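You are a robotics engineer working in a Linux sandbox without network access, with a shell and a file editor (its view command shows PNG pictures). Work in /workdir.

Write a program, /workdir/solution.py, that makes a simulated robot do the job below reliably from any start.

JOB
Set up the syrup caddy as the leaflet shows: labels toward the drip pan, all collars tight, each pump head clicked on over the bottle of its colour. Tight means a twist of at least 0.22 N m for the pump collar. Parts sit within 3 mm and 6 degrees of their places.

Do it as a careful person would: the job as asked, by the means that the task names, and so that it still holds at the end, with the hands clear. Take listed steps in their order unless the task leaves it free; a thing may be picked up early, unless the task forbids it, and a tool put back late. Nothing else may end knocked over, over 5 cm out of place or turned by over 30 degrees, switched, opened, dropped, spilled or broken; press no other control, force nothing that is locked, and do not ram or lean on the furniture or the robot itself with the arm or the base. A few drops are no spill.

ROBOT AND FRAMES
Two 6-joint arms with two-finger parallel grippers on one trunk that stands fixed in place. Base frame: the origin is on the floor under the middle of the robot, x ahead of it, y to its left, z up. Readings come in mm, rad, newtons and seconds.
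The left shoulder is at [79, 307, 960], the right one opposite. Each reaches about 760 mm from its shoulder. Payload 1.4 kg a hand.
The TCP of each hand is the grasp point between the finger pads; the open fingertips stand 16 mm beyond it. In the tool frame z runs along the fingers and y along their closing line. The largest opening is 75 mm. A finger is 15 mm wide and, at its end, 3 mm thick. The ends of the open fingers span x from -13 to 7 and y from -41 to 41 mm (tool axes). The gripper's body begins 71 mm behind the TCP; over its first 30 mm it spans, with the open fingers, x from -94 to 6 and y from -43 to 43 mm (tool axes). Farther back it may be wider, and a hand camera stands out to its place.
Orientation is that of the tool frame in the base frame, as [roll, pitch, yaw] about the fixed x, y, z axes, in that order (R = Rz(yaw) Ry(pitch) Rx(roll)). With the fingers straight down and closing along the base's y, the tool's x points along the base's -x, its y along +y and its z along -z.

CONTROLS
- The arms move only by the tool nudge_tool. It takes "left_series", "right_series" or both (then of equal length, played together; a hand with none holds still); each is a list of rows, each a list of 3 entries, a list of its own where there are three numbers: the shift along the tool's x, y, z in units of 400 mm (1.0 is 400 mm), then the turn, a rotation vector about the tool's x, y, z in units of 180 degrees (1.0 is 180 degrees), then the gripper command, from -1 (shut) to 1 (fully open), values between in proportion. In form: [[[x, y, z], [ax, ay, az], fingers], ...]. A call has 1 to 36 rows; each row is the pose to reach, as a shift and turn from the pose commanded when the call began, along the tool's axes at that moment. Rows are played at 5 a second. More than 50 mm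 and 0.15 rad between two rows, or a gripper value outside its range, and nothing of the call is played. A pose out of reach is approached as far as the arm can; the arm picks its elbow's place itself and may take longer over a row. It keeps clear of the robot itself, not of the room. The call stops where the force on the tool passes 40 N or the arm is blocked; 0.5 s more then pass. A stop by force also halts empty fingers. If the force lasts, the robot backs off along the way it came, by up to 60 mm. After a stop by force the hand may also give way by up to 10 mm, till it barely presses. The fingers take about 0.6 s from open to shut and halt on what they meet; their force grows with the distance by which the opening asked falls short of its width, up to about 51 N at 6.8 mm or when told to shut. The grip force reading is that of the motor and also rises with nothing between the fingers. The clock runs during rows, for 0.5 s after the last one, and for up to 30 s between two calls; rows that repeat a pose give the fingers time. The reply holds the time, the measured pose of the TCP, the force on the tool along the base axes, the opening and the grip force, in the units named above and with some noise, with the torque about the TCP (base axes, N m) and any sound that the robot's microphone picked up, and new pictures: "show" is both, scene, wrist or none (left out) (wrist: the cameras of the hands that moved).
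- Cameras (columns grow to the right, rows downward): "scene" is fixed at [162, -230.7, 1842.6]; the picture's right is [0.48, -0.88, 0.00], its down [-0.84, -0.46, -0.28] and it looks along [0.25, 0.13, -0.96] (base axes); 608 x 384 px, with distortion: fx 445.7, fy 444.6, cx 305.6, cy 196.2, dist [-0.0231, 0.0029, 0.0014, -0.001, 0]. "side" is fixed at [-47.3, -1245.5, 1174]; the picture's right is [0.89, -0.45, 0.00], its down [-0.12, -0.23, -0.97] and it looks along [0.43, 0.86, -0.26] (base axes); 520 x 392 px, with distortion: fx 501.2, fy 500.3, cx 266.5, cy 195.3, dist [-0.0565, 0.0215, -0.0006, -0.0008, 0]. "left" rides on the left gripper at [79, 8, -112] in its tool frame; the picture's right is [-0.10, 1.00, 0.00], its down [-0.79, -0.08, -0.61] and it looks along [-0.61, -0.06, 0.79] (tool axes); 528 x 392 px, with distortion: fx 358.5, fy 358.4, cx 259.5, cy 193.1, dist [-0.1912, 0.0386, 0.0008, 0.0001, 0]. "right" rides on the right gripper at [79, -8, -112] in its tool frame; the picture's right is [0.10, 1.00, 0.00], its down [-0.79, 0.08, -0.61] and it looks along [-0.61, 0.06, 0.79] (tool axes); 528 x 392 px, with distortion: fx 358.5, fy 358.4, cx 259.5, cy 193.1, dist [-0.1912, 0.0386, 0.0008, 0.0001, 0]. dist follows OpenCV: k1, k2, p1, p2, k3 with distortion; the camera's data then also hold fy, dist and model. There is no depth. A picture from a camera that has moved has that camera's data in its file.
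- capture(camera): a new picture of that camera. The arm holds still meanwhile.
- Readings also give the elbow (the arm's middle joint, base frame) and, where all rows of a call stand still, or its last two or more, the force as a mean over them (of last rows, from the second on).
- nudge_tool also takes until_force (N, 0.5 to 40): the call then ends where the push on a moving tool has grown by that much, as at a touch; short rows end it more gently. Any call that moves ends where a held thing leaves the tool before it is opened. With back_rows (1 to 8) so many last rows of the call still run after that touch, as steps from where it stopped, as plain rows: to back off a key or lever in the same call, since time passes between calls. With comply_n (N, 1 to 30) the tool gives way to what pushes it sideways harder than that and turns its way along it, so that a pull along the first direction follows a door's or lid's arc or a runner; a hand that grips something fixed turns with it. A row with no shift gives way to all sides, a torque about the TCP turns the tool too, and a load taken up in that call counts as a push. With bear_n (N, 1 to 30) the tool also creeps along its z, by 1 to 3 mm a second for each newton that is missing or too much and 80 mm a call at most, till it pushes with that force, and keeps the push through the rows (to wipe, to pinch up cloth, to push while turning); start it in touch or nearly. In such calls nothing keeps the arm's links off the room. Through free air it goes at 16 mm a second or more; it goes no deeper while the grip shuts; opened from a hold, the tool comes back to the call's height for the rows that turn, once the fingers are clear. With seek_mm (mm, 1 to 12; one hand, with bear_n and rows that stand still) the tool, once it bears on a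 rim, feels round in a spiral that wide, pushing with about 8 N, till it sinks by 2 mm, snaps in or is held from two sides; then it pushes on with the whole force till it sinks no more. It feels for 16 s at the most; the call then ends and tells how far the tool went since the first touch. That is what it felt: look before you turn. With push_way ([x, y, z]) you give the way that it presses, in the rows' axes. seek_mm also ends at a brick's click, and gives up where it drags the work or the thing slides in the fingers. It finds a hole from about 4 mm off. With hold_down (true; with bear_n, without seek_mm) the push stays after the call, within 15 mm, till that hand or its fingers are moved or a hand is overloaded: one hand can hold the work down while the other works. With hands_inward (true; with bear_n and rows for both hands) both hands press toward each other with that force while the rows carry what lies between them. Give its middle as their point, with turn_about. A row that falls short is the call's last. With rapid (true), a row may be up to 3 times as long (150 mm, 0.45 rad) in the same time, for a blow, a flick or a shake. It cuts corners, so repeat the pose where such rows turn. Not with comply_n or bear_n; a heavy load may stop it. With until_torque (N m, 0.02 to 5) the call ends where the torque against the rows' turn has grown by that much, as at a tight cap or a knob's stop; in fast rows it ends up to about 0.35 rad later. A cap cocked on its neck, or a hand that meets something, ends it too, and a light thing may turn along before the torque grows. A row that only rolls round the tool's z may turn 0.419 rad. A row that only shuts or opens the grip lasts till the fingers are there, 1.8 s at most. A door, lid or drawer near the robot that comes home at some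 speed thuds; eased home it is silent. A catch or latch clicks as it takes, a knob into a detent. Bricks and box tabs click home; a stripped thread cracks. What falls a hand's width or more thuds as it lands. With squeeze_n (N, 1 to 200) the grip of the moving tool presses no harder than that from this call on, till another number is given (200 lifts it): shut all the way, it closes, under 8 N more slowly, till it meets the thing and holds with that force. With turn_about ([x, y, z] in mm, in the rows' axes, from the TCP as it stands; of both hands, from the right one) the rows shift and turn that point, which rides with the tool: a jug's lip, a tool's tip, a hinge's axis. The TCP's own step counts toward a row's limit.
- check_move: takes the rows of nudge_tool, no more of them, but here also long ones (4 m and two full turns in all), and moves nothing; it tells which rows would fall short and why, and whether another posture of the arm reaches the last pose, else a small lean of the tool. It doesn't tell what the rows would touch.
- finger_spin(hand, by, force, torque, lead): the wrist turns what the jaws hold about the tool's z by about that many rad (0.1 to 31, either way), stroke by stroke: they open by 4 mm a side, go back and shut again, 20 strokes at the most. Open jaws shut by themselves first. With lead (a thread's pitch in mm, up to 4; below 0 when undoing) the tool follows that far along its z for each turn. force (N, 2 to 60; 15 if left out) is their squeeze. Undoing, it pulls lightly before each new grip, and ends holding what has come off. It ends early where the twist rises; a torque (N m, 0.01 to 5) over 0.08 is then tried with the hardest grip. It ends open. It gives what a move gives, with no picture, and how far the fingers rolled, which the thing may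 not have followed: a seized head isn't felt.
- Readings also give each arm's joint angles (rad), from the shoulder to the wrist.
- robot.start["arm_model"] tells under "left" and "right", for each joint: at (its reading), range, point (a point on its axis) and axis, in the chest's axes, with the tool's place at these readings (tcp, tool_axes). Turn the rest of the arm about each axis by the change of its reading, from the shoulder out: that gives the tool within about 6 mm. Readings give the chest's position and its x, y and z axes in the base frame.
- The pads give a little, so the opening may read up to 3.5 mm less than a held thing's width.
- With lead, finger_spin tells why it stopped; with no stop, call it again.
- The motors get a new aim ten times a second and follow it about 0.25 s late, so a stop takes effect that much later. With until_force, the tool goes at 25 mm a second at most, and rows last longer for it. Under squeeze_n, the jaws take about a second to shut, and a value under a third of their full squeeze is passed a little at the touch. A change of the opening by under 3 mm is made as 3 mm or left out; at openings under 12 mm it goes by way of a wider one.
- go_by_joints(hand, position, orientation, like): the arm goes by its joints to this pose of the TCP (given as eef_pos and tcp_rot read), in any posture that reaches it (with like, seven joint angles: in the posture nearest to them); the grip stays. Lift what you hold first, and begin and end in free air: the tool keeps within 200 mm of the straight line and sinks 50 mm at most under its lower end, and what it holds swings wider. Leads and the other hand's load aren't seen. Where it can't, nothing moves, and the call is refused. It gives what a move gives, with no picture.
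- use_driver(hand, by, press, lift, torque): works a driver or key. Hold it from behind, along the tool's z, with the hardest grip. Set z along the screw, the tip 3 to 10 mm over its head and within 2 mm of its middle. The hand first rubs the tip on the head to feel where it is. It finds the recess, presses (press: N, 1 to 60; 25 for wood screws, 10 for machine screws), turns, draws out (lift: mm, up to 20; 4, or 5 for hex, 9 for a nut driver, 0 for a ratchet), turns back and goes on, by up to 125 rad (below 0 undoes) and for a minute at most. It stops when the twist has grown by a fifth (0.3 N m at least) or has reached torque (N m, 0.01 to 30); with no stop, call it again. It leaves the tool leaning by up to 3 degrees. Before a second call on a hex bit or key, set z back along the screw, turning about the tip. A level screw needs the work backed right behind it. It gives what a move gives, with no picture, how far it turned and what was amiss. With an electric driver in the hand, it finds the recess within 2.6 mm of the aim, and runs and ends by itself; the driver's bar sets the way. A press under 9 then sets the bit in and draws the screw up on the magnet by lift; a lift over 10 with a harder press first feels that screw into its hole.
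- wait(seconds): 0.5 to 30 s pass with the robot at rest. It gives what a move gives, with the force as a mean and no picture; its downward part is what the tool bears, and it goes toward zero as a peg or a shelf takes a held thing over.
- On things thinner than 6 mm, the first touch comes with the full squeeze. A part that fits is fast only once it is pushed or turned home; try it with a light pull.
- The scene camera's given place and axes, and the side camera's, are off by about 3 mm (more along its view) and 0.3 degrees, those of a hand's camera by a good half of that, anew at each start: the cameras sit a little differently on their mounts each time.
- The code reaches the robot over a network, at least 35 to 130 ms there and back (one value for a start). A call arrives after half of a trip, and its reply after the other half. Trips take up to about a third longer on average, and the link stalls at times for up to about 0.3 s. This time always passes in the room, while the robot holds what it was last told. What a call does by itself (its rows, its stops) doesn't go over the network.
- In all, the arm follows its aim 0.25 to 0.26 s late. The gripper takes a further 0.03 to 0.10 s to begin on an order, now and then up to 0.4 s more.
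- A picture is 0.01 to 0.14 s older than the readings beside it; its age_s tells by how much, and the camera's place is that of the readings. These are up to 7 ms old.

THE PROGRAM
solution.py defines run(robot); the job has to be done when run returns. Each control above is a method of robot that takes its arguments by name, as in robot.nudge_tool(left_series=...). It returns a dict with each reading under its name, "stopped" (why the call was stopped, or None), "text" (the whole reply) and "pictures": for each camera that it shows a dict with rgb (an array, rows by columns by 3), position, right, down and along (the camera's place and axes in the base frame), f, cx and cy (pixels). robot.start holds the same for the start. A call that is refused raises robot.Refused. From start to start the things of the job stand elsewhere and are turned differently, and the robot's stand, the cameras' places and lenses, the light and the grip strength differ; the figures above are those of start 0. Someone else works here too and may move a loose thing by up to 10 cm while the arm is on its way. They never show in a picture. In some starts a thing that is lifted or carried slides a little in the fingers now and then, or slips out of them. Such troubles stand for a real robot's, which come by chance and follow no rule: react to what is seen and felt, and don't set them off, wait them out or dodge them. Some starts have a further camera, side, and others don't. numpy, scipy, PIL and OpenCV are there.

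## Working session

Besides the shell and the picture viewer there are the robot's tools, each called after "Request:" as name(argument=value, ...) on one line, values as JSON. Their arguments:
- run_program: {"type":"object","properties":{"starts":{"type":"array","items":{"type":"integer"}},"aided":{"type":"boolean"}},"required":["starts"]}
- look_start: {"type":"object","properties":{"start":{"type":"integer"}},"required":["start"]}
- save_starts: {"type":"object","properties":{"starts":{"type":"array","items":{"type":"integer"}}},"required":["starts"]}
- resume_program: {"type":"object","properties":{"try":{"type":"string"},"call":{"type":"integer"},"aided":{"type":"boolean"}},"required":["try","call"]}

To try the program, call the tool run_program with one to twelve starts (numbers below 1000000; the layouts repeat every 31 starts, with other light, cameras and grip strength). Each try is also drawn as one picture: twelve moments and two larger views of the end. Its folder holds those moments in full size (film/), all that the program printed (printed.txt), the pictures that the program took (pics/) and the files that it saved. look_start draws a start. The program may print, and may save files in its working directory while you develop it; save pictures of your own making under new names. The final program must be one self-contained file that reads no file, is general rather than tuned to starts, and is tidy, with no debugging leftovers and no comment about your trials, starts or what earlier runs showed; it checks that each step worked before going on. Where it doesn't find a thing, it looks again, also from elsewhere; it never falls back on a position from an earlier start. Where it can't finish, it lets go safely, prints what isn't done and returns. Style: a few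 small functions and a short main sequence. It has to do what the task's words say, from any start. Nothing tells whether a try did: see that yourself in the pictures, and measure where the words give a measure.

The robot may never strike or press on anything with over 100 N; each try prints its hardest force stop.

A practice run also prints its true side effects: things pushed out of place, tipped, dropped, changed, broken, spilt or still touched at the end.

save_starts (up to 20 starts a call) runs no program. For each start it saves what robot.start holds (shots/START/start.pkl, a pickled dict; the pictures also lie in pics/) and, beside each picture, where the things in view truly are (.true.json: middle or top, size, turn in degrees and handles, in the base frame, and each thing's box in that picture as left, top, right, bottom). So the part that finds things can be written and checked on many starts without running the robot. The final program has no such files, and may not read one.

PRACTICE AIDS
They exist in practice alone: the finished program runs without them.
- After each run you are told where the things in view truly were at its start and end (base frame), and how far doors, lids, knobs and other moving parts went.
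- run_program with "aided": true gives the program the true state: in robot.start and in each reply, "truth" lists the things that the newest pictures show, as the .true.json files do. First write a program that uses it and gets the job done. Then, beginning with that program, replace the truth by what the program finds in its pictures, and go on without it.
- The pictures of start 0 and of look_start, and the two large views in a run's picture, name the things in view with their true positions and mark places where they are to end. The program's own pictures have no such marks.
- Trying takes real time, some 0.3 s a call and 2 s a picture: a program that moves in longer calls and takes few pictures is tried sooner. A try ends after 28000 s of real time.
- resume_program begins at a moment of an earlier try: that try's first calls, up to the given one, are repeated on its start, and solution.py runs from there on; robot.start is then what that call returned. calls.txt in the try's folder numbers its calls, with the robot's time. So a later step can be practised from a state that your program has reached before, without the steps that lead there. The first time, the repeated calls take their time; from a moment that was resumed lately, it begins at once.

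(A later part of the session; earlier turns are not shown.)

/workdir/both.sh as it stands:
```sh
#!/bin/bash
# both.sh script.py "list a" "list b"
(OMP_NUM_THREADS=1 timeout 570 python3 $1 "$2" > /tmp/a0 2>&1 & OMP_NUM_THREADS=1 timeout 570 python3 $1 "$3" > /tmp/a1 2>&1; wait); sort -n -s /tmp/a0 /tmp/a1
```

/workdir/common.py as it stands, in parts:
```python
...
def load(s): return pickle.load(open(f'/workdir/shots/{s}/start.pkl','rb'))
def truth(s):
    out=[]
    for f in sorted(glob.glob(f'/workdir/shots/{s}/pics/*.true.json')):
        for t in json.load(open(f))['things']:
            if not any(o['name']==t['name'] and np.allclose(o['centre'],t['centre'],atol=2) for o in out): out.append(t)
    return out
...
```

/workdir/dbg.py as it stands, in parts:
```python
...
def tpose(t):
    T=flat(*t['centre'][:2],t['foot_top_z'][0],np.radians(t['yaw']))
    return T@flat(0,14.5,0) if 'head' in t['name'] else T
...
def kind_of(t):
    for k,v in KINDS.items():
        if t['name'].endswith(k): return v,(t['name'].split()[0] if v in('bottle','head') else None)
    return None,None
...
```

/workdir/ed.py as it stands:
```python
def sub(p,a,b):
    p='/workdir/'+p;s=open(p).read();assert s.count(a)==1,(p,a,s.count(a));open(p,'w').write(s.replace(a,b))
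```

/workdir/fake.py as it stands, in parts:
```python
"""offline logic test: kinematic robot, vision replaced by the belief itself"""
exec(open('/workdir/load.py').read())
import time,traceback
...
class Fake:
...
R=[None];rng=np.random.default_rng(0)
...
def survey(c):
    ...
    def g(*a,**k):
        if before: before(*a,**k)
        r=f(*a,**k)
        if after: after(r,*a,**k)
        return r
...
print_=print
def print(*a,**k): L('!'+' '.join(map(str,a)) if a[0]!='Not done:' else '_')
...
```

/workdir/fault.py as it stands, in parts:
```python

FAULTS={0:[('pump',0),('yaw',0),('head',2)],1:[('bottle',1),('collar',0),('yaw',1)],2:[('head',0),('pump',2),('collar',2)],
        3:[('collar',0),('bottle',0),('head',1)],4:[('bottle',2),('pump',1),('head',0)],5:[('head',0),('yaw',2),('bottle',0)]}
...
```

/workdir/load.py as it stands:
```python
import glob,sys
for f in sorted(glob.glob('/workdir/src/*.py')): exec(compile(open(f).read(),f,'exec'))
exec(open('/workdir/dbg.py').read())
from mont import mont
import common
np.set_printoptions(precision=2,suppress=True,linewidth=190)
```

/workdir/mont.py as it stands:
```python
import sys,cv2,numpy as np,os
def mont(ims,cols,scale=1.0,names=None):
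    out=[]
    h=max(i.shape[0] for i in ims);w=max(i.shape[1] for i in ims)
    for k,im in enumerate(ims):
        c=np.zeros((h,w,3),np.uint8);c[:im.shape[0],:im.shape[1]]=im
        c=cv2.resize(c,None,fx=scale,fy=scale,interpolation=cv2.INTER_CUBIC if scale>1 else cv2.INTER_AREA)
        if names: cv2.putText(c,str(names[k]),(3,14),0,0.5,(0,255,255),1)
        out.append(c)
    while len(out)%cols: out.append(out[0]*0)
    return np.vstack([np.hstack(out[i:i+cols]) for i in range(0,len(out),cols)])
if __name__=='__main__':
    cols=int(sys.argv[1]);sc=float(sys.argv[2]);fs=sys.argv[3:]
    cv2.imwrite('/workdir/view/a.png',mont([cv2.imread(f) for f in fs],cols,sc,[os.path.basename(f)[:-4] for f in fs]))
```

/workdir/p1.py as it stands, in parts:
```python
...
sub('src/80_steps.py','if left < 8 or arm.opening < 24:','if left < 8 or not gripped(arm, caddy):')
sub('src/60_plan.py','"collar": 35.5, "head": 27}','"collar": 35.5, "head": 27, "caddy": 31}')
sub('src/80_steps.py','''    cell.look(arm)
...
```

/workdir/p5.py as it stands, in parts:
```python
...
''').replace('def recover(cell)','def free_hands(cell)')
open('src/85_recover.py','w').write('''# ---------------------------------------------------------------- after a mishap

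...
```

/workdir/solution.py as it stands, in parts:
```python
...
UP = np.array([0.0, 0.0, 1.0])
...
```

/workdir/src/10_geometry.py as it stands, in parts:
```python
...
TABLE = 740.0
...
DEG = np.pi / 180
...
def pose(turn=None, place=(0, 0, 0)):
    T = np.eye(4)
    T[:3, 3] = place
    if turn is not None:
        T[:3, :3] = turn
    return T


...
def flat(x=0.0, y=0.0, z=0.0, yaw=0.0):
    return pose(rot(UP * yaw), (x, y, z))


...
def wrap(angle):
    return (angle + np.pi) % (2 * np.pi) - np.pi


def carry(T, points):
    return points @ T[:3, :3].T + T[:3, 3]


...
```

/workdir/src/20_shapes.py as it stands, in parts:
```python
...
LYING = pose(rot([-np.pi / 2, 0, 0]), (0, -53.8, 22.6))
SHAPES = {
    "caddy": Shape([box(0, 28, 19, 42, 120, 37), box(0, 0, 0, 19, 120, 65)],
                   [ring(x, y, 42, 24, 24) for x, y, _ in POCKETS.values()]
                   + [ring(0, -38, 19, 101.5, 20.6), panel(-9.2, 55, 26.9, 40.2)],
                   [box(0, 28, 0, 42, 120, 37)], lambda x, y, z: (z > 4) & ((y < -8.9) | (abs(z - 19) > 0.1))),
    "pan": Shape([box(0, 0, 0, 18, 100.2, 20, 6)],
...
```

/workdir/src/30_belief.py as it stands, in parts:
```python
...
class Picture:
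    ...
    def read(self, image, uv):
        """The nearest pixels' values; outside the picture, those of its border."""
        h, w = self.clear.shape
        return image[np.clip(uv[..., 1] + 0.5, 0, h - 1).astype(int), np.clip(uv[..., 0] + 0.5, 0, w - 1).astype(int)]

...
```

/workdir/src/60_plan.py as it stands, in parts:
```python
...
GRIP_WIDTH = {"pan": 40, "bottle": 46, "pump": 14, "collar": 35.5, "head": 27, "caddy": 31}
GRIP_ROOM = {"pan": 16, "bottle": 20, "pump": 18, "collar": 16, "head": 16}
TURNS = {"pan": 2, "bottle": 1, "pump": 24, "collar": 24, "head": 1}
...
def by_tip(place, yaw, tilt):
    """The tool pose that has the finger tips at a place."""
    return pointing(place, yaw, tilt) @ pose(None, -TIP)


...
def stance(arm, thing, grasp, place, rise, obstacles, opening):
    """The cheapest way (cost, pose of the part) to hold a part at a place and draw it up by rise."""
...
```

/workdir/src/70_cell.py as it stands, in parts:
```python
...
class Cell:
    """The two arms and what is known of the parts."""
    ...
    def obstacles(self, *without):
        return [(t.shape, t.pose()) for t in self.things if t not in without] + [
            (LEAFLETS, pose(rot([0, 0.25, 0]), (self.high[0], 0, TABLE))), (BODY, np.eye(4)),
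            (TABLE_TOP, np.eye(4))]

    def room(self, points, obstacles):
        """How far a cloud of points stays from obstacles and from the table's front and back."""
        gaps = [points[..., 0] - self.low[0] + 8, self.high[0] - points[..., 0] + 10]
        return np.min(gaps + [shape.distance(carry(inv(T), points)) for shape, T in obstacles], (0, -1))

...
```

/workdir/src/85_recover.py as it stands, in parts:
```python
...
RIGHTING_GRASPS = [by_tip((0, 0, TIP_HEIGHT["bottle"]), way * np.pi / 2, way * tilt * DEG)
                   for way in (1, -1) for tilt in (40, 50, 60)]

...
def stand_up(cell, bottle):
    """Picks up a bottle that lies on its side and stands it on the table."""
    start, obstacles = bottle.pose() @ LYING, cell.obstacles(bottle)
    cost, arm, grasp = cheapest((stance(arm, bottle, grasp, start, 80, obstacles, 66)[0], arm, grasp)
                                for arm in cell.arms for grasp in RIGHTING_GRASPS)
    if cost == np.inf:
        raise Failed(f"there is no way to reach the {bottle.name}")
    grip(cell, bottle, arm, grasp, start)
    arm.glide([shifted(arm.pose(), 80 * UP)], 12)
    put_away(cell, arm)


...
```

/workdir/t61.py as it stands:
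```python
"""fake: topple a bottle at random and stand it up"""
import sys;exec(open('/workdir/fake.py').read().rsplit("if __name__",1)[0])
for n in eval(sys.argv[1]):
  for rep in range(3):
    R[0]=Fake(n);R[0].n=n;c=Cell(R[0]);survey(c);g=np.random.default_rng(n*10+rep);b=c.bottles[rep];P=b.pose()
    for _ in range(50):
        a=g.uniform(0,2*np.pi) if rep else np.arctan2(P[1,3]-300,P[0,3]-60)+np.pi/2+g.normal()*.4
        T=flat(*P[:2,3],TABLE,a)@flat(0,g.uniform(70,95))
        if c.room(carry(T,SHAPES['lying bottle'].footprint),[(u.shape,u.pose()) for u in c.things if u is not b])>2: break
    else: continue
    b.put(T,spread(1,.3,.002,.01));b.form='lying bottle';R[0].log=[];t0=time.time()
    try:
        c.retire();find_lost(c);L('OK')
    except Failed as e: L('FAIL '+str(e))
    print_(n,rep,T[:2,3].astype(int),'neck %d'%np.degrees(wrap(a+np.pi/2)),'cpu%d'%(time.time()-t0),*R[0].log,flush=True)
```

```bash
cd /workdir && cat > t62.py <<'EOF'
import sys;exec(open('/workdir/fake.py').read().rsplit("if __name__",1)[0])
tilts=(20,30,40,50,60,70,80,90)
for n in eval(sys.argv[1]):
  for rep in range(3):
    R[0]=Fake(n);R[0].n=n;c=Cell(R[0]);survey(c);g=np.random.default_rng(n*10+rep);b=c.bottles[rep];P=b.pose()
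    for _ in range(50):
        a=g.uniform(0,2*np.pi) if rep else np.arctan2(P[1,3]-300,P[0,3]-60)+np.pi/2+g.normal()*.4
        T=flat(*P[:2,3],TABLE,a)@flat(0,g.uniform(70,95))
        if c.room(carry(T,SHAPES['lying bottle'].footprint),[(u.shape,u.pose()) for u in c.things if u is not b])>2: break
    else: continue
    S=T@LYING;o=[]
    for way in (1,-1):
      for arm in c.arms:
        s=''
        for t in tilts:
            G=by_tip((0,0,68),way*np.pi/2,way*t*DEG)
            s+='.' if stance(arm,b,G,S,80,[],66)[0]==np.inf else 'c' if stance(arm,b,G,S,80,c.obstacles(b),66)[0]==np.inf else 'O'
        o.append(s)
    print_(n,rep,T[:2,3].astype(int),'neck %4d'%np.degrees(wrap(a+np.pi/2)),*o,flush=True)
EOF
./both.sh t62.py "range(0,14,2)" "range(1,14,2)"
```

```text
0 0 [503  28] neck   88 ccccccc. ........ cccOOc.. ........
0 1 [474 197] neck  141 ........ ........ ccOOOOOO ........
0 2 [511  28] neck -175 ........ ........ cccccc.. cccccc..
1 0 [424  59] neck  169 ........ ...O.... ccOOOOOO ccOOOOO.
1 1 [506 196] neck  -53 .......O ........ ........ ........
1 2 [522 112] neck  158 ........ ........ ccccccc. ........
2 0 [517 107] neck  147 ........ ........ ccccccc. ........
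2 1 [507  88] neck -117 .....OOO ........ ....Occc ccOOO...
2 2 [319 126] neck -104 ...OOOOO ........ ......OO ccOOOOO.
3 1 [563 495] neck   55 ........ ........ ........ ........
3 2 [477 305] neck  147 ........ ........ ccOOOOOO ........
4 0 [341 274] neck  140 ........ ........ .ccOOOOO ........
4 1 [482 227] neck  135 ........ ........ cccccccc ........
4 2 [497 399] neck  123 cccOOOOO ........ ccOOOOOO ........
5 0 [500 166] neck  176 ........ ........ cccccccc cc......
5 1 [617 321] neck   69 ........ ........ ........ ........
5 2 [544 152] neck  -48 ........ ........ ........ ........
6 0 [476 108] neck  127 ........ ........ cccccccO ........
6 1 [379 129] neck -113 ..cccccc ........ ....cccc cccccc..
6 2 [376  70] neck  -50 ......cc ..cccccc ........ ..cccccc
7 0 [500 170] neck -171 ........ ........ cccccccO ccc.....
7 1 [512 278] neck -178 ........ ........ .cOOOOOO ........
7 2 [450 168] neck   31 ......cc ........ ........ ........
8 1 [468  32] neck -151 cccOOOOc ........ ccOccccc ccOccc..
8 2 [494  48] neck   89 ccccccc. ........ ccccccc. ........
9 0 [481  89] neck  150 ........ ........ ccOOOOOO ........
9 1 [476 194] neck -126 cccOOOOO ........ cccOOOcO cccO....
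9 2 [490 112] neck -143 ccccOOO. ........ ccOOOOOO ccOOO...
10 1 [458 248] neck   42 ......OO ........ ........ ........
10 2 [536 514] neck  147 ..cOO... ........ ccOOOO.. ........
11 0 [440 187] neck  126 ........ ........ ccOOOOOO ........
11 1 [554 322] neck  145 ........ ........ ccOOOOO. ........
11 2 [481 367] neck   17 .......O ........ ........ ........
12 0 [491 309] neck  164 ........ ........ cccccccc ........
12 1 [419 353] neck   69 .....OOO ........ ........ ........
12 2 [589 134] neck   27 ........ ........ ........ ........
13 0 [309 228] neck  115 cccOOO.. ........ .cOOOOOO ........
13 1 [583 182] neck  -78 ........ ........ ........ ........
13 2 [471  97] neck  141 ........ ........ ccccccOO ........
```

```bash
cd /workdir && python3 - <<'EOF'
from ed import sub
sub('src/85_recover.py','for tilt in (40, 50, 60)]','for tilt in (40, 50, 60, 70)]')
sub('src/85_recover.py','start, 80, obstacles, 66)','start, 40, obstacles, 62)')
sub('src/85_recover.py','80 * UP','40 * UP')
sub('src/60_plan.py','"pan": 16, "bottle": 20,','"pan": 16, "bottle": 20,')
sub('src/85_recover.py','start, 40, obstacles, 62)','start, 40, obstacles, 66)')
sub('fault.py',"FAULTS={0:[('pump',0),('yaw',0),('head',2)],1:[('bottle',1),('collar',0),('yaw',1)],2:[('head',0),('pump',2),('collar',2)],","FAULTS={0:[('bottle',0),('yaw',0),('head',2)],1:[('bottle',2),('collar',0),('yaw',1)],2:[('bottle',1),('head',1),('yaw',2)],")
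EOF
./both.sh t61.py "range(0,20,2)" "range(1,20,2)" | grep -c OK;  ./both.sh t61.py "range(0,20,2)" "range(1,20,2)" | grep FAIL | grep -v "no way to reach"; ./f.sh "[0,4]" "[1,13]"; cat src/*.py dbg.py dbg_run.py fault.py > solution.py && python3 -m py_compile solution.py
```

```text
26
0 932s 93p cpu13 pa:r10 DRAG[-45 -40] over5 Tr15/149
1 986s 99p cpu22 pa:r10 DRAG[-105   20] over0 pa:r10
4 919s 90p cpu14 pa:r10 DRAG[-60 -40] over6 Tr15/140
13 945s 92p cpu14 DRAG[-30   0] over0 pa:r20 DRAG[-60   0] over0
```

Request:
run_program(starts=[129,130,131,132,133,134], aided=true)

```text
start 129: the program ran to its end; ended at 1332 s after 699 calls; force stops 0; side effects: none; picture: runs/024_start129/film.png
truly, at the start (base frame, mm): syrup caddy middle [556.0, -90.0, 761.0], turned -100.0 degrees; yellow syrup bottle middle [591.0, 161.0, 803.0], turned -81.0 degrees; syrup pump middle [388.0, -291.0, 819.0], turned -100.0 degrees; red syrup bottle middle [590.0, 249.0, 803.0], turned 72.0 degrees; syrup pump middle [447.0, -301.0, 819.0], turned -100.0 degrees; blue syrup bottle middle [488.0, 216.0, 803.0], turned -104.0 degrees; syrup pump middle [506.0, -312.0, 819.0], turned -100.0 degrees; steel drip pan middle [367.0, -2.0, 749.0], turned 67.0 degrees; pump collar middle [484.0, 321.0, 748.0], turned -33.0 degrees; yellow pump head middle [381.0, 330.0, 752.0], turned 4.0 degrees; pump collar middle [391.0, 155.0, 748.0], turned 19.0 degrees; red pump head middle [482.0, 120.0, 752.0], turned 179.0 degrees; pump collar middle [387.0, -150.0, 748.0], turned 161.0 degrees; blue pump head middle [394.0, 246.0, 752.0], turned -69.0 degrees; pump rack middle [447.0, -301.0, 796.0], turned -10.0 degrees; white welcome box lid flap middle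 [495.0, 409.0, 741.0], turned to 0.0 degrees (shut 90.0, open 0.0)
truly, at the end (base frame, mm): syrup caddy middle [403.0, -102.0, 761.0], turned -96.0 degrees; yellow syrup bottle middle [439.0, -28.0, 815.0], turned -96.0 degrees; syrup pump middle [439.0, -28.0, 845.0], turned -65.0 degrees; red syrup bottle middle [432.0, -104.0, 815.0], turned -96.0 degrees; syrup pump middle [432.0, -104.0, 845.0], turned -79.0 degrees; blue syrup bottle middle [423.0, -182.0, 815.0], turned -96.0 degrees; syrup pump middle [423.0, -182.0, 845.0], turned -81.0 degrees; steel drip pan middle [366.0, -99.0, 761.0], turned 84.0 degrees; pump collar middle [432.0, -104.0, 876.0], turned -96.0 degrees; yellow pump head middle [425.0, -26.0, 913.0], turned -96.0 degrees; pump collar middle [423.0, -182.0, 876.0], turned -30.0 degrees; red pump head middle [417.0, -102.0, 912.0], turned -97.0 degrees; pump collar middle [439.0, -28.0, 876.0], turned 154.0 degrees; blue pump head middle [409.0, -180.0, 912.0], turned -97.0 degrees; white welcome box right lid wing middle [394.0, 512.0, 741.0], turned to 0.0 degrees (shut 90.0, open 0.0); white welcome box right back ear middle [385.0, 626.0, 741.0], turned to 0.0 degrees (shut 90.0, open 0.0)
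truly, parts that move: white welcome box lid flap turns from 90 (shut) to 0 (open) degrees: 0 at the start, 0 to 0 on the way, 0 at the end; white welcome box right lid wing turns from 90 (shut) to 0 (open) degrees: 0 at the start, 0 to 0 on the way, 0 at the end; white welcome box right back ear turns from 90 (shut) to 0 (open) degrees: 0 at the start, 0 to 0 on the way, 0 at the end; white welcome box left lid wing turns from 90 (shut) to 0 (open) degrees: 0 at the start, 0 to 0 on the way, 0 at the end; white welcome box lid turns from 90 (shut) to 0 (open) degrees: 0 at the start, 0 to 0 on the way, 0 at the end
Trouble in the step 'slide the caddy within reach': injected slip
Trouble in the step 'stand the yellow bottle in': injected slip
Trouble in the step 'put a collar on the red bottle': the collar has moved
Trouble in the step 'click the yellow head on': injected slip

start 130: the program ran to its end; ended at 1212 s after 632 calls; force stops 0; side effects: none; picture: runs/024_start130/film.png
truly, at the start (base frame, mm): syrup caddy middle [514.0, -160.0, 761.0], turned -90.0 degrees; yellow syrup bottle middle [520.0, 53.0, 803.0], turned -72.0 degrees; syrup pump middle [377.0, -340.0, 819.0], turned -92.0 degrees; red syrup bottle middle [418.0, 216.0, 803.0], turned 56.0 degrees; syrup pump middle [437.0, -342.0, 819.0], turned -92.0 degrees; blue syrup bottle middle [320.0, 139.0, 803.0], turned 87.0 degrees; syrup pump middle [497.0, -345.0, 819.0], turned -92.0 degrees; steel drip pan middle [362.0, -113.0, 749.0], turned 66.0 degrees; pump collar middle [391.0, 293.0, 748.0], turned 0.0 degrees; yellow pump head middle [406.0, 72.0, 752.0], turned 25.0 degrees; pump collar middle [520.0, 179.0, 748.0], turned -177.0 degrees; red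 pump head middle [298.0, 53.0, 752.0], turned -73.0 degrees; pump collar middle [252.0, -110.0, 748.0], turned 123.0 degrees; blue pump head middle [322.0, 290.0, 752.0], turned 1.0 degrees; white welcome box right lid wing middle [344.0, 462.0, 741.0], turned to 0.0 degrees (shut 90.0, open 0.0); white welcome box right back ear middle [335.0, 576.0, 741.0], turned to 0.0 degrees (shut 90.0, open 0.0)
truly, at the end (base frame, mm): syrup caddy middle [431.0, -156.0, 761.0], turned -88.0 degrees; yellow syrup bottle middle [457.0, -77.0, 815.0], turned -88.0 degrees; syrup pump middle [457.0, -77.0, 845.0], turned -61.0 degrees; red syrup bottle middle [460.0, -155.0, 815.0], turned -88.0 degrees; syrup pump middle [460.0, -155.0, 845.0], turned -73.0 degrees; blue syrup bottle middle [463.0, -233.0, 815.0], turned -88.0 degrees; syrup pump middle [464.0, -233.0, 845.0], turned -74.0 degrees; steel drip pan middle [393.0, -157.0, 761.0], turned 92.0 degrees; pump collar middle [460.0, -155.0, 876.0], turned -71.0 degrees; yellow pump head middle [442.0, -77.0, 912.0], turned -88.0 degrees; pump collar middle [457.0, -77.0, 876.0], turned 124.0 degrees; red pump head middle [445.0, -156.0, 912.0], turned -88.0 degrees; pump collar middle [463.0, -233.0, 876.0], turned 7.0 degrees; blue pump head middle [449.0, -234.0, 912.0], turned -88.0 degrees; white welcome box right lid wing middle [344.0, 462.0, 741.0], turned to 0.0 degrees (shut 90.0, open 0.0); white welcome box right back ear middle [335.0, 576.0, 741.0], turned to 0.0 degrees (shut 90.0, open 0.0)
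truly, parts that move: white welcome box right lid wing turns from 90 (shut) to 0 (open) degrees: 0 at the start, 0 to 0 on the way, 0 at the end; white welcome box right back ear turns from 90 (shut) to 0 (open) degrees: 0 at the start, 0 to 0 on the way, 0 at the end; white welcome box lid flap turns from 90 (shut) to 0 (open) degrees: 0 at the start, 0 to 0 on the way, 0 at the end; white welcome box lid turns from 90 (shut) to 0 (open) degrees: 0 at the start, 0 to 0 on the way, 0 at the end
Trouble in the step 'lay the drip pan in': the pan has moved
Trouble in the step 'stand the red bottle in': injected slip
Trouble in the step 'put a pump into the red bottle': injected slip
Trouble in the step 'click the yellow head on': injected slip

start 131: the program ran to its end; ended at 1461 s after 764 calls; force stops 0; side effects: none; picture: runs/024_start131/film.png
truly, at the start (base frame, mm): syrup caddy middle [545.0, -38.0, 761.0], turned -84.0 degrees; yellow syrup bottle middle [594.0, 185.0, 803.0], turned -123.0 degrees; syrup pump middle [420.0, -278.0, 819.0], turned -73.0 degrees; red syrup bottle middle [596.0, 280.0, 803.0], turned -117.0 degrees; syrup pump middle [478.0, -260.0, 819.0], turned -73.0 degrees; blue syrup bottle middle [391.0, 132.0, 803.0], turned 111.0 degrees; syrup pump middle [535.0, -243.0, 819.0], turned -73.0 degrees; steel drip pan middle [318.0, -17.0, 749.0], turned 95.0 degrees; pump collar middle [420.0, -39.0, 748.0], turned 90.0 degrees; yellow pump head middle [347.0, 214.0, 752.0], turned 123.0 degrees; pump collar middle [522.0, 139.0, 748.0], turned -80.0 degrees; red pump head middle [400.0, 339.0, 752.0], turned -146.0 degrees; pump collar middle [426.0, -98.0, 748.0], turned 84.0 degrees; blue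 pump head middle [426.0, 238.0, 752.0], turned -60.0 degrees; white welcome box right lid wing middle [394.0, 512.0, 741.0], turned to 0.0 degrees (shut 90.0, open 0.0); pump rack middle [478.0, -260.0, 796.0], turned 17.0 degrees
truly, at the end (base frame, mm): syrup caddy middle [407.0, -43.0, 761.0], turned -88.0 degrees; yellow syrup bottle middle [431.0, 36.0, 815.0], turned -89.0 degrees; syrup pump middle [432.0, 35.0, 845.0], turned -33.0 degrees; red syrup bottle middle [435.0, -42.0, 815.0], turned -90.0 degrees; syrup pump middle [435.0, -42.0, 845.0], turned -44.0 degrees; blue syrup bottle middle [439.0, -119.0, 815.0], turned -88.0 degrees; syrup pump middle [439.0, -119.0, 845.0], turned -42.0 degrees; steel drip pan middle [368.0, -45.0, 761.0], turned 92.0 degrees; pump collar middle [435.0, -42.0, 876.0], turned -57.0 degrees; yellow pump head middle [417.0, 35.0, 913.0], turned -88.0 degrees; pump collar middle [439.0, -119.0, 876.0], turned -124.0 degrees; red pump head middle [420.0, -42.0, 913.0], turned -87.0 degrees; pump collar middle [431.0, 36.0, 876.0], turned 141.0 degrees; blue pump head middle [425.0, -120.0, 912.0], turned -88.0 degrees; white welcome box right lid wing middle [395.0, 512.0, 742.0], turned to -0.0 degrees (shut 90.0, open 0.0); white welcome box right back ear middle [385.0, 626.0, 741.0], turned to 0.0 degrees (shut 90.0, open 0.0)
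truly, parts that move: white welcome box right lid wing turns from 90 (shut) to 0 (open) degrees: 0 at the start, 0 to 0 on the way, -0 at the end; white welcome box right back ear turns from 90 (shut) to 0 (open) degrees: 0 at the start, 0 to 0 on the way, 0 at the end; white welcome box lid flap turns from 90 (shut) to 0 (open) degrees: 0 at the start, -0.1 to 0 on the way, -0.1 at the end; white welcome box lid turns from 90 (shut) to 0 (open) degrees: 0 at the start, 0 to 0 on the way, 0 at the end
Trouble in the step 'lay the drip pan in': the pan does not show where it was
Trouble in the step 'stand the yellow bottle in': injected slip
Trouble in the step 'click the yellow head on': injected slip

start 132: the program ran to its end; ended at 1233 s after 625 calls; force stops 0; side effects: none; picture: runs/024_start132/film.png
truly, at the start (base frame, mm): syrup caddy middle [500.0, -273.0, 761.0], turned -94.0 degrees; yellow syrup bottle middle [284.0, 240.0, 803.0], turned -128.0 degrees; syrup pump middle [416.0, -469.0, 819.0], turned -97.0 degrees; red syrup bottle middle [545.0, 75.0, 803.0], turned -45.0 degrees; syrup pump middle [475.0, -477.0, 819.0], turned -97.0 degrees; blue syrup bottle middle [493.0, -43.0, 803.0], turned 160.0 degrees; syrup pump middle [535.0, -484.0, 819.0], turned -97.0 degrees; steel drip pan middle [339.0, -244.0, 749.0], turned 110.0 degrees; pump collar middle [307.0, -86.0, 748.0], turned 135.0 degrees; yellow pump head middle [271.0, -13.0, 752.0], turned -118.0 degrees; pump collar middle [392.0, 30.0, 748.0], turned -178.0 degrees; red pump head middle [418.0, -61.0, 752.0], turned -50.0 degrees; pump collar middle [377.0, 112.0, 748.0], turned 4.0 degrees; blue pump head middle [290.0, 114.0, 752.0],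 turned -65.0 degrees; pump rack middle [475.0, -477.0, 796.0], turned -7.0 degrees; white welcome box lid flap middle [445.0, 259.0, 741.0], turned to 0.0 degrees (shut 90.0, open 0.0)
truly, at the end (base frame, mm): syrup caddy middle [477.0, -271.0, 761.0], turned -92.0 degrees; yellow syrup bottle middle [508.0, -194.0, 815.0], turned -95.0 degrees; syrup pump middle [508.0, -194.0, 845.0], turned -64.0 degrees; red syrup bottle middle [504.0, -272.0, 815.0], turned -93.0 degrees; syrup pump middle [505.0, -273.0, 845.0], turned -79.0 degrees; blue syrup bottle middle [502.0, -350.0, 815.0], turned -93.0 degrees; syrup pump middle [502.0, -350.0, 845.0], turned -82.0 degrees; steel drip pan middle [439.0, -268.0, 761.0], turned -92.0 degrees; pump collar middle [508.0, -194.0, 876.0], turned 28.0 degrees; yellow pump head middle [493.0, -193.0, 912.0], turned -92.0 degrees; pump collar middle [502.0, -350.0, 876.0], turned 124.0 degrees; red pump head middle [490.0, -272.0, 912.0], turned -92.0 degrees; pump collar middle [504.0, -272.0, 876.0], turned -73.0 degrees; blue pump head middle [487.0, -349.0, 912.0], turned -93.0 degrees; white welcome box right back ear middle [335.0, 476.0, 741.0], turned to 0.0 degrees (shut 90.0, open 0.0); white welcome box right side middle [335.0, 592.0, 741.0], turned to 0.0 degrees (shut 90.0, open 0.0)
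truly, parts that move: white welcome box lid flap turns from 90 (shut) to 0 (open) degrees: 0 at the start, 0 to 0 on the way, 0 at the end; white welcome box right back ear turns from 90 (shut) to 0 (open) degrees: 0 at the start, 0 to 0 on the way, 0 at the end; white welcome box right side turns from 90 (shut) to 0 (open) degrees: 0 at the start, 0 to 0 on the way, 0 at the end; white welcome box right lid wing turns from 90 (shut) to 0 (open) degrees: 0 at the start, 0 to 0 on the way, 0 at the end
Trouble in the step 'stand the yellow bottle in': injected slip
Trouble in the step 'click the blue head on': injected slip

start 133: the program ran to its end; ended at 1284 s after 677 calls; force stops 0; side effects: none; picture: runs/024_start133/film.png
truly, at the start (base frame, mm): syrup caddy middle [452.0, -131.0, 761.0], turned -99.0 degrees; yellow syrup bottle middle [552.0, 50.0, 803.0], turned -26.0 degrees; syrup pump middle [383.0, -374.0, 819.0], turned -88.0 degrees; red syrup bottle middle [527.0, 262.0, 803.0], turned -74.0 degrees; syrup pump middle [443.0, -373.0, 819.0], turned -88.0 degrees; blue syrup bottle middle [554.0, 159.0, 803.0], turned -146.0 degrees; syrup pump middle [503.0, -371.0, 819.0], turned -88.0 degrees; steel drip pan middle [313.0, -164.0, 749.0], turned -94.0 degrees; pump collar middle [295.0, 221.0, 748.0], turned 93.0 degrees; yellow pump head middle [411.0, 72.0, 752.0], turned 128.0 degrees; pump collar middle [405.0, 167.0, 748.0], turned -90.0 degrees; red pump head middle [314.0, 86.0, 752.0], turned -76.0 degrees; pump collar middle [457.0, 272.0, 748.0], turned -147.0 degrees; blue pump head middle [368.0, 227.0, 752.0], turned 71.0 degrees; pump rack middle [443.0, -373.0, 796.0], turned 2.0 degrees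; white welcome box lid flap middle [445.0, 359.0, 741.0], turned to 0.0 degrees (shut 90.0, open 0.0)
truly, at the end (base frame, mm): syrup caddy middle [415.0, -144.0, 761.0], turned -95.0 degrees; yellow syrup bottle middle [450.0, -69.0, 815.0], turned -97.0 degrees; syrup pump middle [451.0, -69.0, 845.0], turned -52.0 degrees; red syrup bottle middle [443.0, -147.0, 815.0], turned -97.0 degrees; syrup pump middle [443.0, -147.0, 845.0], turned -56.0 degrees; blue syrup bottle middle [436.0, -224.0, 815.0], turned -95.0 degrees; syrup pump middle [436.0, -224.0, 845.0], turned -65.0 degrees; steel drip pan middle [378.0, -142.0, 761.0], turned -95.0 degrees; pump collar middle [436.0, -224.0, 876.0], turned 28.0 degrees; yellow pump head middle [436.0, -67.0, 912.0], turned -95.0 degrees; pump collar middle [450.0, -69.0, 876.0], turned -69.0 degrees; red pump head middle [428.0, -146.0, 913.0], turned -94.0 degrees; pump collar middle [443.0, -147.0, 876.0], turned 134.0 degrees; blue pump head middle [422.0, -222.0, 912.0], turned -95.0 degrees; white welcome box right lid wing middle [344.0, 462.0, 741.0], turned to 0.0 degrees (shut 90.0, open 0.0); white welcome box right back ear middle [335.0, 576.0, 741.0], turned to 0.0 degrees (shut 90.0, open 0.0)
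truly, parts that move: white welcome box lid flap turns from 90 (shut) to 0 (open) degrees: 0 at the start, 0 to 0 on the way, 0 at the end; white welcome box right lid wing turns from 90 (shut) to 0 (open) degrees: 0 at the start, 0 to 0 on the way, 0 at the end; white welcome box right back ear turns from 90 (shut) to 0 (open) degrees: 0 at the start, 0 to 0 on the way, 0 at the end; white welcome box lid turns from 90 (shut) to 0 (open) degrees: 0 at the start, 0 to 0 on the way, 0 at the end; white welcome box left lid wing turns from 90 (shut) to 0 (open) degrees: 0 at the start, 0 to 0 on the way, 0 at the end
Trouble in the step 'stand the red bottle in': injected slip
Trouble in the step 'put a collar on the yellow bottle': injected slip

start 134: the program ran to its end; ended at 1243 s after 639 calls; force stops 0; side effects: none; picture: runs/024_start134/film.png
truly, at the start (base frame, mm): syrup caddy middle [539.0, 25.0, 761.0], turned -95.0 degrees; yellow syrup bottle middle [330.0, 349.0, 803.0], turned 61.0 degrees; syrup pump middle [466.0, -205.0, 819.0], turned -80.0 degrees; red syrup bottle middle [401.0, 195.0, 803.0], turned -132.0 degrees; syrup pump middle [525.0, -195.0, 819.0], turned -80.0 degrees; blue syrup bottle middle [608.0, 469.0, 803.0], turned 180.0 degrees; syrup pump middle [584.0, -184.0, 819.0], turned -80.0 degrees; steel drip pan middle [372.0, -53.0, 749.0], turned -87.0 degrees; pump collar middle [508.0, 362.0, 748.0], turned 64.0 degrees; yellow pump head middle [545.0, 219.0, 752.0], turned 93.0 degrees; pump collar middle [333.0, 276.0, 748.0], turned 40.0 degrees; red pump head middle [328.0, 167.0, 752.0], turned -17.0 degrees; pump collar middle [463.0, 294.0, 748.0], turned 61.0 degrees; blue pump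 head middle [372.0, 442.0, 752.0], turned -90.0 degrees; white welcome box right lid wing middle [395.0, 612.0, 741.0], turned to 0.0 degrees (shut 90.0, open 0.0); pump rack middle [525.0, -195.0, 796.0], turned 10.0 degrees
truly, at the end (base frame, mm): syrup caddy middle [400.0, -8.0, 761.0], turned -91.0 degrees; yellow syrup bottle middle [428.0, 71.0, 815.0], turned -91.0 degrees; syrup pump middle [429.0, 70.0, 845.0], turned -44.0 degrees; red syrup bottle middle [428.0, -8.0, 815.0], turned -93.0 degrees; syrup pump middle [428.0, -8.0, 845.0], turned -42.0 degrees; blue syrup bottle middle [427.0, -86.0, 815.0], turned -92.0 degrees; syrup pump middle [428.0, -85.0, 845.0], turned -61.0 degrees; steel drip pan middle [362.0, -8.0, 761.0], turned -91.0 degrees; pump collar middle [428.0, 71.0, 876.0], turned -2.0 degrees; yellow pump head middle [414.0, 70.0, 913.0], turned -91.0 degrees; pump collar middle [428.0, -8.0, 876.0], turned 53.0 degrees; red pump head middle [413.0, -8.0, 913.0], turned -90.0 degrees; pump collar middle [427.0, -86.0, 876.0], turned -43.0 degrees; blue pump head middle [413.0, -85.0, 912.0], turned -91.0 degrees; white welcome box right lid wing middle [395.0, 612.0, 741.0], turned to 0.0 degrees (shut 90.0, open 0.0); white welcome box lid flap middle [495.0, 509.0, 741.0], turned to 0.0 degrees (shut 90.0, open 0.0)
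truly, parts that move: white welcome box right lid wing turns from 90 (shut) to 0 (open) degrees: 0 at the start, 0 to 0 on the way, 0 at the end; white welcome box lid flap turns from 90 (shut) to 0 (open) degrees: 0 at the start, 0 to 0 on the way, 0 at the end; white welcome box lid turns from 90 (shut) to 0 (open) degrees: 0 at the start, 0 to 0 on the way, 0 at the end; white welcome box left lid wing turns from 90 (shut) to 0 (open) degrees: 0 at the start, 0 to 0 on the way, 0 at the end
Trouble in the step 'stand the red bottle in': injected slip
Trouble in the step 'put a collar on the yellow bottle': the collar has moved
Trouble in the step 'click the yellow head on': injected slip
```

```bash
cd /workdir; cp -r src old/src_024; for s in 129 130 131 132 133 134; do echo "=== $s"; grep -E "FAULT|stand up|refit|!!|XX" runs/024_start$s/say.txt | grep -v "torque\|snap" | cut -c1-150; done; echo; grep -A22 "stand up" runs/024_start131/say.txt | cut -c1-200; echo; grep -A14 "refit" runs/024_start132/say.txt | cut -c1-200
```

```text
=== 129
[49 86s] FAULT drop collar
[52 92s] XX injected slip
[109 185s] FAULT drop yellow bottle
[112 191s] XX injected slip
[343 560s] XX the collar has moved
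[565 1110s] FAULT drop yellow head
[568 1114s] XX injected slip
=== 130
[15 34s] XX the pan has moved
[117 199s] FAULT drop red bottle
[120 205s] XX injected slip
[125 213s] stand up red bottle
[227 386s] FAULT drop pump
[230 391s] XX injected slip
[529 1038s] FAULT drop yellow head
[532 1043s] XX injected slip
=== 131
[17 36s] XX the pan does not show where it was
[122 219s] FAULT drop yellow bottle
[125 225s] XX injected slip
[130 234s] stand up yellow bottle
[608 1200s] FAULT drop yellow head
[611 1205s] XX injected slip
[658 1283s] FAULT yaw
[704 1361s] refit red head q=0.78 true[421 -44 912] z900 yaw-79 tilt1 e-t[ 3.  -0.9  0.7] dyaw 0.3
=== 132
[71 139s] FAULT drop yellow bottle
[74 145s] XX injected slip
[517 1058s] FAULT yaw
[541 1099s] refit yellow head q=0.84 true[ 494 -196  912] z899 yaw-83 tilt1 e-t[-7.3 -2.6  0.9] dyaw -1.0
[588 1170s] FAULT drop blue head
[591 1174s] XX injected slip
=== 133
[129 206s] FAULT drop red bottle
[132 211s] XX injected slip
[312 516s] FAULT drop collar
[315 521s] XX injected slip
[590 1144s] FAULT yaw
[621 1191s] refit red head q=0.74 true[ 429 -147  912] z900 yaw-86 tilt0 e-t[ 3.7 -1.1  0.2] dyaw -0.8
=== 134
[101 186s] FAULT drop red bottle
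[104 192s] XX injected slip
[273 470s] XX the collar has moved
[520 1045s] FAULT drop yellow head
[523 1049s] XX injected slip
[553 1096s] FAULT yaw
[576 1133s] refit red head q=0.80 true[414 -10 912] z899 yaw-82 tilt1 e-t[-4.9 -1.   0.7] dyaw -0.2

[130 234s] stand up yellow bottle
[133 240s]   look yellow bottle q=0.83 true[527 225 763] z740 yaw-120 tilt90 e-t[12.1 -7.7 -0.2] dyaw -0.7 | caddy None [0. 0. 0. 0.]
[135 242s]   look yellow bottle q=0.78 true[527 225 763] z740 yaw-120 tilt90 e-t[12.1 -7.7 -0.1] dyaw -0.8 | caddy None [0. 0. 0. 0.]
[136 245s]   reached miss [ 0.5 -0.5  0.4]
[140 257s]   look yellow bottle q=0.74 true[497 368 819] z755 yaw30 tilt1 e-t[ 3.5 -0.7  1.7] dyaw -0.1 | caddy None [0. 0. 0. 0.]
[142 260s]    f [-0.  -0.  -1.5]  tip[501.  366.3 811.6] lag[ 0.3 -5.2 -3.6] F[-1.3, 0.5, 1.8] M[0.13, 0.12, 0.02] w44.3
[146 265s]   look yellow bottle q=0.75 true[497 363 805] z740 yaw31 tilt3 e-t[ 4.  -2.3 -1.3] dyaw -0.5 | caddy None [-0.1  0.   0.   0. ]
[149 272s]   look yellow bottle q=0.53 true[497 363 805] z740 yaw31 tilt3 e-t[ 4.  -2.2 -1.2] dyaw -0.6 | caddy None [-0.1 -0.8  0.   0. ]
[151 276s]   look yellow bottle q=0.63 true[497 363 805] z740 yaw31 tilt3 e-t[ 4.2 -2.2 -1. ] dyaw -0.5 | caddy 0.61 [-0.9 -0.8  0.   0. ]
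[153 281s]   look yellow bottle q=0.61 true[497 363 805] z740 yaw31 tilt3 e-t[ 4.1 -2.1 -0.9] dyaw -0.5 | caddy None [-0.9 -1.5  0.3  0. ]
[153 281s] pick yellow bottle left tilt 30 cost 2.25 to [540.   7. 740.]
[156 287s]   look yellow bottle q=0.51 true[497 363 805] z740 yaw31 tilt3 e-t[ 4.1 -2.1 -0.9] dyaw -0.5 | caddy None [-0.9 -2.2  0.3  0. ]
[158 289s]   look yellow bottle q=0.44 true[497 363 805] z740 yaw31 tilt3 e-t[ 4.1 -2.1 -0.9] dyaw -0.5 | caddy None [-0.9 -2.9  0.3  0. ]
[159 291s]   reached miss [ 0.1 -0.4 -2.6]
[161 295s]   picked w 44.60
[163 299s]   look yellow bottle q=0.54 true[537   8 823] z758 yaw-29 tilt3 e-t[ 2.5 -0.9 -0.5] dyaw -2.4 | caddy None [-0.9 -3.7  0.3  0. ]
[165 303s]    f [-0.  -0.  -1.5]  tip[541.8   6.2 807.6] lag[ 4.8  2.6 -4.7] F[-0.6, -0.2, 3.9] M[0.15, 0.19, 0.04] w44.5
[169 307s]   look yellow bottle q=0.70 true[539   9 803] z740 yaw-28 tilt0 e-t[ 2.5 -1.5  0.6] dyaw -0.7 | caddy 0.81 [-0.9 -4.4  0.3  0. ]
[172 316s]   look yellow bottle q=0.70 true[539   9 803] z740 yaw-28 tilt0 e-t[ 2.8 -1.7  0.5] dyaw -0.4 | caddy 0.90 [-0.9 -4.4  1.1  0. ]
[172 316s] front 2 [-0.9 -4.4  1.1  0. ] label yaw -28.38 yellow bottle q=0.70 true[539   9 803] z740 yaw-28 tilt0 e-t[ 2.8 -1.7  0.5] dyaw -0.4
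[172 316s] pick yellow bottle left tilt 30 cost 1.46 to [434.  35. 752.]
[176 327s]   look yellow bottle q=0.73 true[539   9 803] z740 yaw-28 tilt0 e-t[ 2.9 -1.6  0.4] dyaw -0.4 | caddy 0.84 [-0.9 -5.1  1.1  0. ]
[178 329s]   look yellow bottle q=0.66 true[539   9 803] z740 yaw-28 tilt0 e-t[ 2.9 -1.5  0.4] dyaw -0.4 | caddy 0.79 [-0.9 -5.8  1.1  0. ]

[541 1099s] refit yellow head q=0.84 true[ 494 -196  912] z899 yaw-83 tilt1 e-t[-7.3 -2.6  0.9] dyaw -1.0
[544 1103s]   look yellow head q=0.83 true[ 494 -196  912] z899 yaw-83 tilt1 e-t[-7.8 -2.4  1.2] dyaw -0.8 | caddy None
[546 1105s]   look yellow head q=0.76 true[ 494 -196  912] z899 yaw-83 tilt1 e-t[-7.9 -2.3  1.2] dyaw -0.8 | caddy None
[547 1108s]   reached miss [-0.9 -0.4 -0.5]
[548 1109s]    h [ 0.2 -0.2  0.4  0.2  0.1  9.3]
[553 1116s]   look yellow head q=0.85 true[ 493 -193  912] z900 yaw-92 tilt1 e-t[-6.8 -3.   0.5] dyaw -0.4 | caddy None
[553 1116s] == click the red head on real 1375 cpu 72
[553 1116s] pick red head right tilt 15 cost 1.60 to [ 497. -275.  900.]
[556 1120s]   look red head q=0.79 true[418 -61 752] z740 yaw-50 tilt0 e-t[-5.3 -1.2  0.4] dyaw -0.9 | caddy None
[558 1123s]   look red head q=0.81 true[418 -61 752] z740 yaw-50 tilt0 e-t[-5.3 -1.2  0.4] dyaw -0.9 | caddy None
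[560 1126s]   reached miss [1.  0.1 2. ]
[562 1129s]   picked w 25.70
[565 1134s]   look red head q=0.73 true[ 491 -271  934] z921 yaw-93 tilt0 e-t[-8.2 -3.1 -0.3] dyaw -0.2 | caddy None rel [-0.  -0.1 21.3  0.2  0.2 -0.4]
[568 1139s]   lined [ 0.2 -0.9 15.2 -0.2  0.1 -0.1]
[569 1141s]    h [ 0.4 -0.4  8.9 -0.2 -0.   0.1]
```

View /workdir/runs/024_start131/film.png

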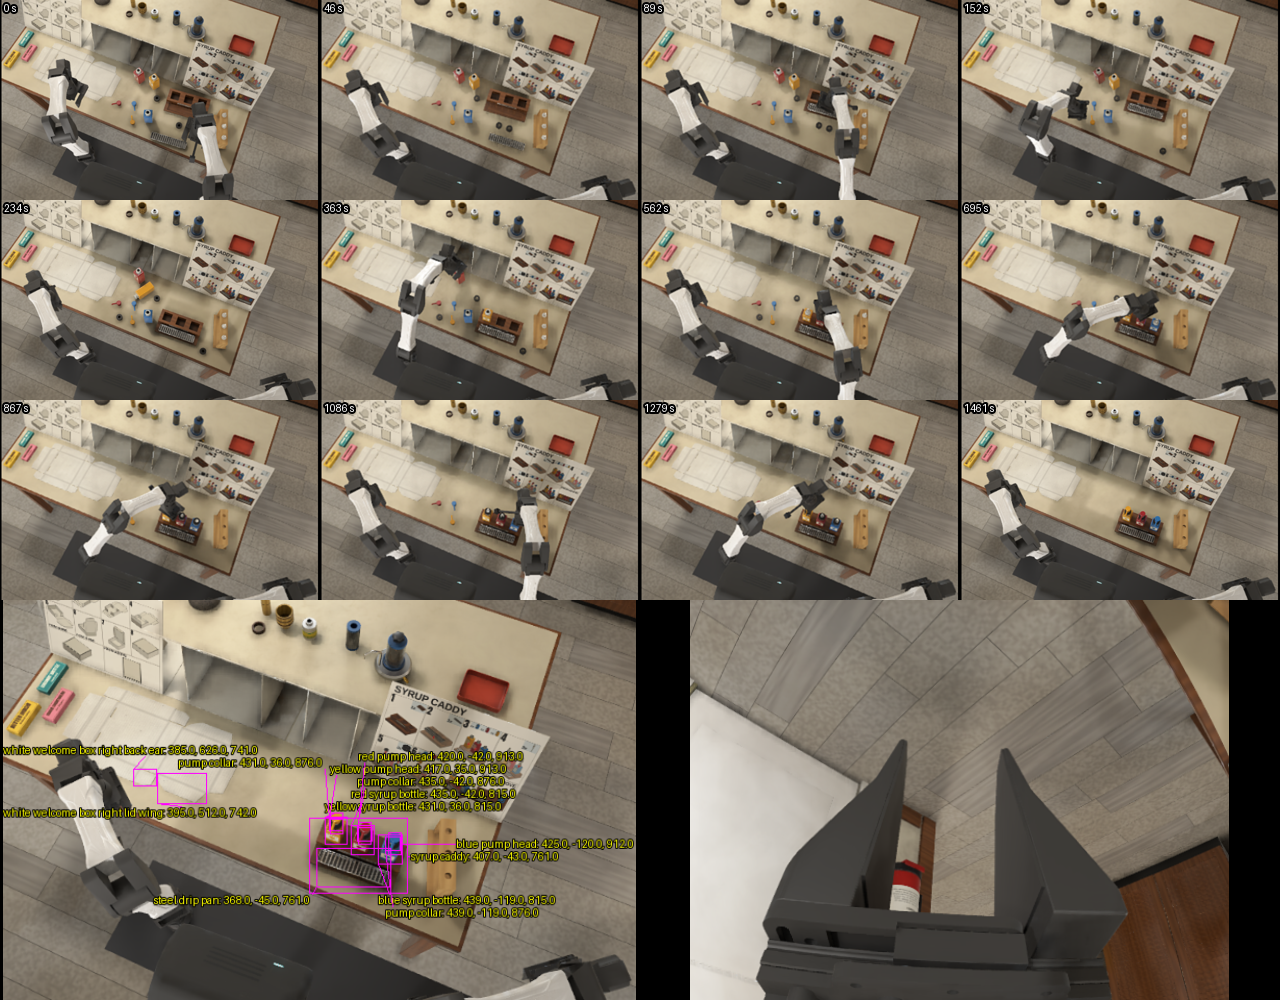

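```bash
cd /workdir && cat > t63.py <<'EOF'
exec(open('/workdir/load.py').read())
import json
for n in range(31):
    tr=common.truth(n);ps=np.array([t['centre'] for t in tr if kind_of(t)[0]=='pump']);ry=ps[:,1].mean()
    top=max(carry(tpose(t),SHAPES[kind_of(t)[0]].footprint)[:,1].max() for t in tr if kind_of(t)[0] not in (None,'pump','rack'))
    bx=[(t['name'].replace('white welcome box ',''),t['centre'][:2],t.get('size')) for t in tr if 'welcome' in t['name']]
    wing=[c for nme,c,s in bx if nme=='right lid wing'];flap=[c for nme,c,s in bx if nme=='lid flap'];ear=[c for nme,c,s in bx if nme=='right back ear']
    fy=flap[0][1] if flap else wing[0][1]-103 if wing else ear[0][1]-217 if ear else np.nan
    print(n,'rack',round(ry),'flap',fy,'flap-rack',round(fy-ry) if fy==fy else None,'parts top-rack',round(top-ry),'flap-top',round(fy-top) if fy==fy else None,[b for b in bx if b[0]=='lid flap'] if n<6 else '')
EOF
python3 t63.py
```

```text
0 rack -449 flap 259.0 flap-rack 708 parts top-rack 626 flap-top 82 []
1 rack -348 flap 359.0 flap-rack 707 parts top-rack 706 flap-top 1 [('lid flap', [545.0, 359.0], None)]
2 rack -359 flap 359.0 flap-rack 718 parts top-rack 709 flap-top 8 []
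3 rack -229 flap 509.0 flap-rack 738 parts top-rack 710 flap-top 28 [('lid flap', [495.0, 509.0], None)]
4 rack -370 flap 359.0 flap-rack 729 parts top-rack 715 flap-top 14 []
5 rack -301 flap 409.0 flap-rack 710 parts top-rack 659 flap-top 51 [('lid flap', [495.0, 409.0], None)]
6 rack -342 flap 359.0 flap-rack 701 parts top-rack 660 flap-top 41 
7 rack -260 flap 409.0 flap-rack 669 parts top-rack 618 flap-top 51 
8 rack -477 flap 259.0 flap-rack 736 parts top-rack 747 flap-top -11 
9 rack -373 flap 359.0 flap-rack 732 parts top-rack 662 flap-top 70 
10 rack -195 flap 509.0 flap-rack 704 parts top-rack 686 flap-top 17 
11 rack -316 flap 409.0 flap-rack 725 parts top-rack 688 flap-top 37 
12 rack -309 flap 409.0 flap-rack 718 parts top-rack 668 flap-top 50 
13 rack -361 flap 359.0 flap-rack 720 parts top-rack 725 flap-top -5 
14 rack -331 flap 359.0 flap-rack 690 parts top-rack 663 flap-top 27 
15 rack -376 flap 359.0 flap-rack 735 parts top-rack 705 flap-top 31 
16 rack -468 flap 259.0 flap-rack 727 parts top-rack 707 flap-top 20 
17 rack -355 flap 359.0 flap-rack 714 parts top-rack 679 flap-top 35 
18 rack -301 flap 409.0 flap-rack 710 parts top-rack 695 flap-top 15 
19 rack -354 flap 359.0 flap-rack 713 parts top-rack 669 flap-top 44 
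20 rack -260 flap 459.0 flap-rack 719 parts top-rack 651 flap-top 68 
21 rack -329 flap 409.0 flap-rack 738 parts top-rack 705 flap-top 33 
22 rack -272 flap 459.0 flap-rack 731 parts top-rack 724 flap-top 7 
23 rack -404 flap 309.0 flap-rack 713 parts top-rack 728 flap-top -15 
24 rack -441 flap 259.0 flap-rack 700 parts top-rack 638 flap-top 62 
25 rack -417 flap 309.0 flap-rack 726 parts top-rack 690 flap-top 36 
26 rack -277 flap 459.0 flap-rack 736 parts top-rack 650 flap-top 86 
27 rack -333 flap 409.0 flap-rack 742 parts top-rack 712 flap-top 30 
28 rack -356 flap 359.0 flap-rack 715 parts top-rack 689 flap-top 26 
29 rack -313 flap 409.0 flap-rack 722 parts top-rack 708 flap-top 14 
30 rack -550 flap 159.0 flap-rack 709 parts top-rack 691 flap-top 18 
```

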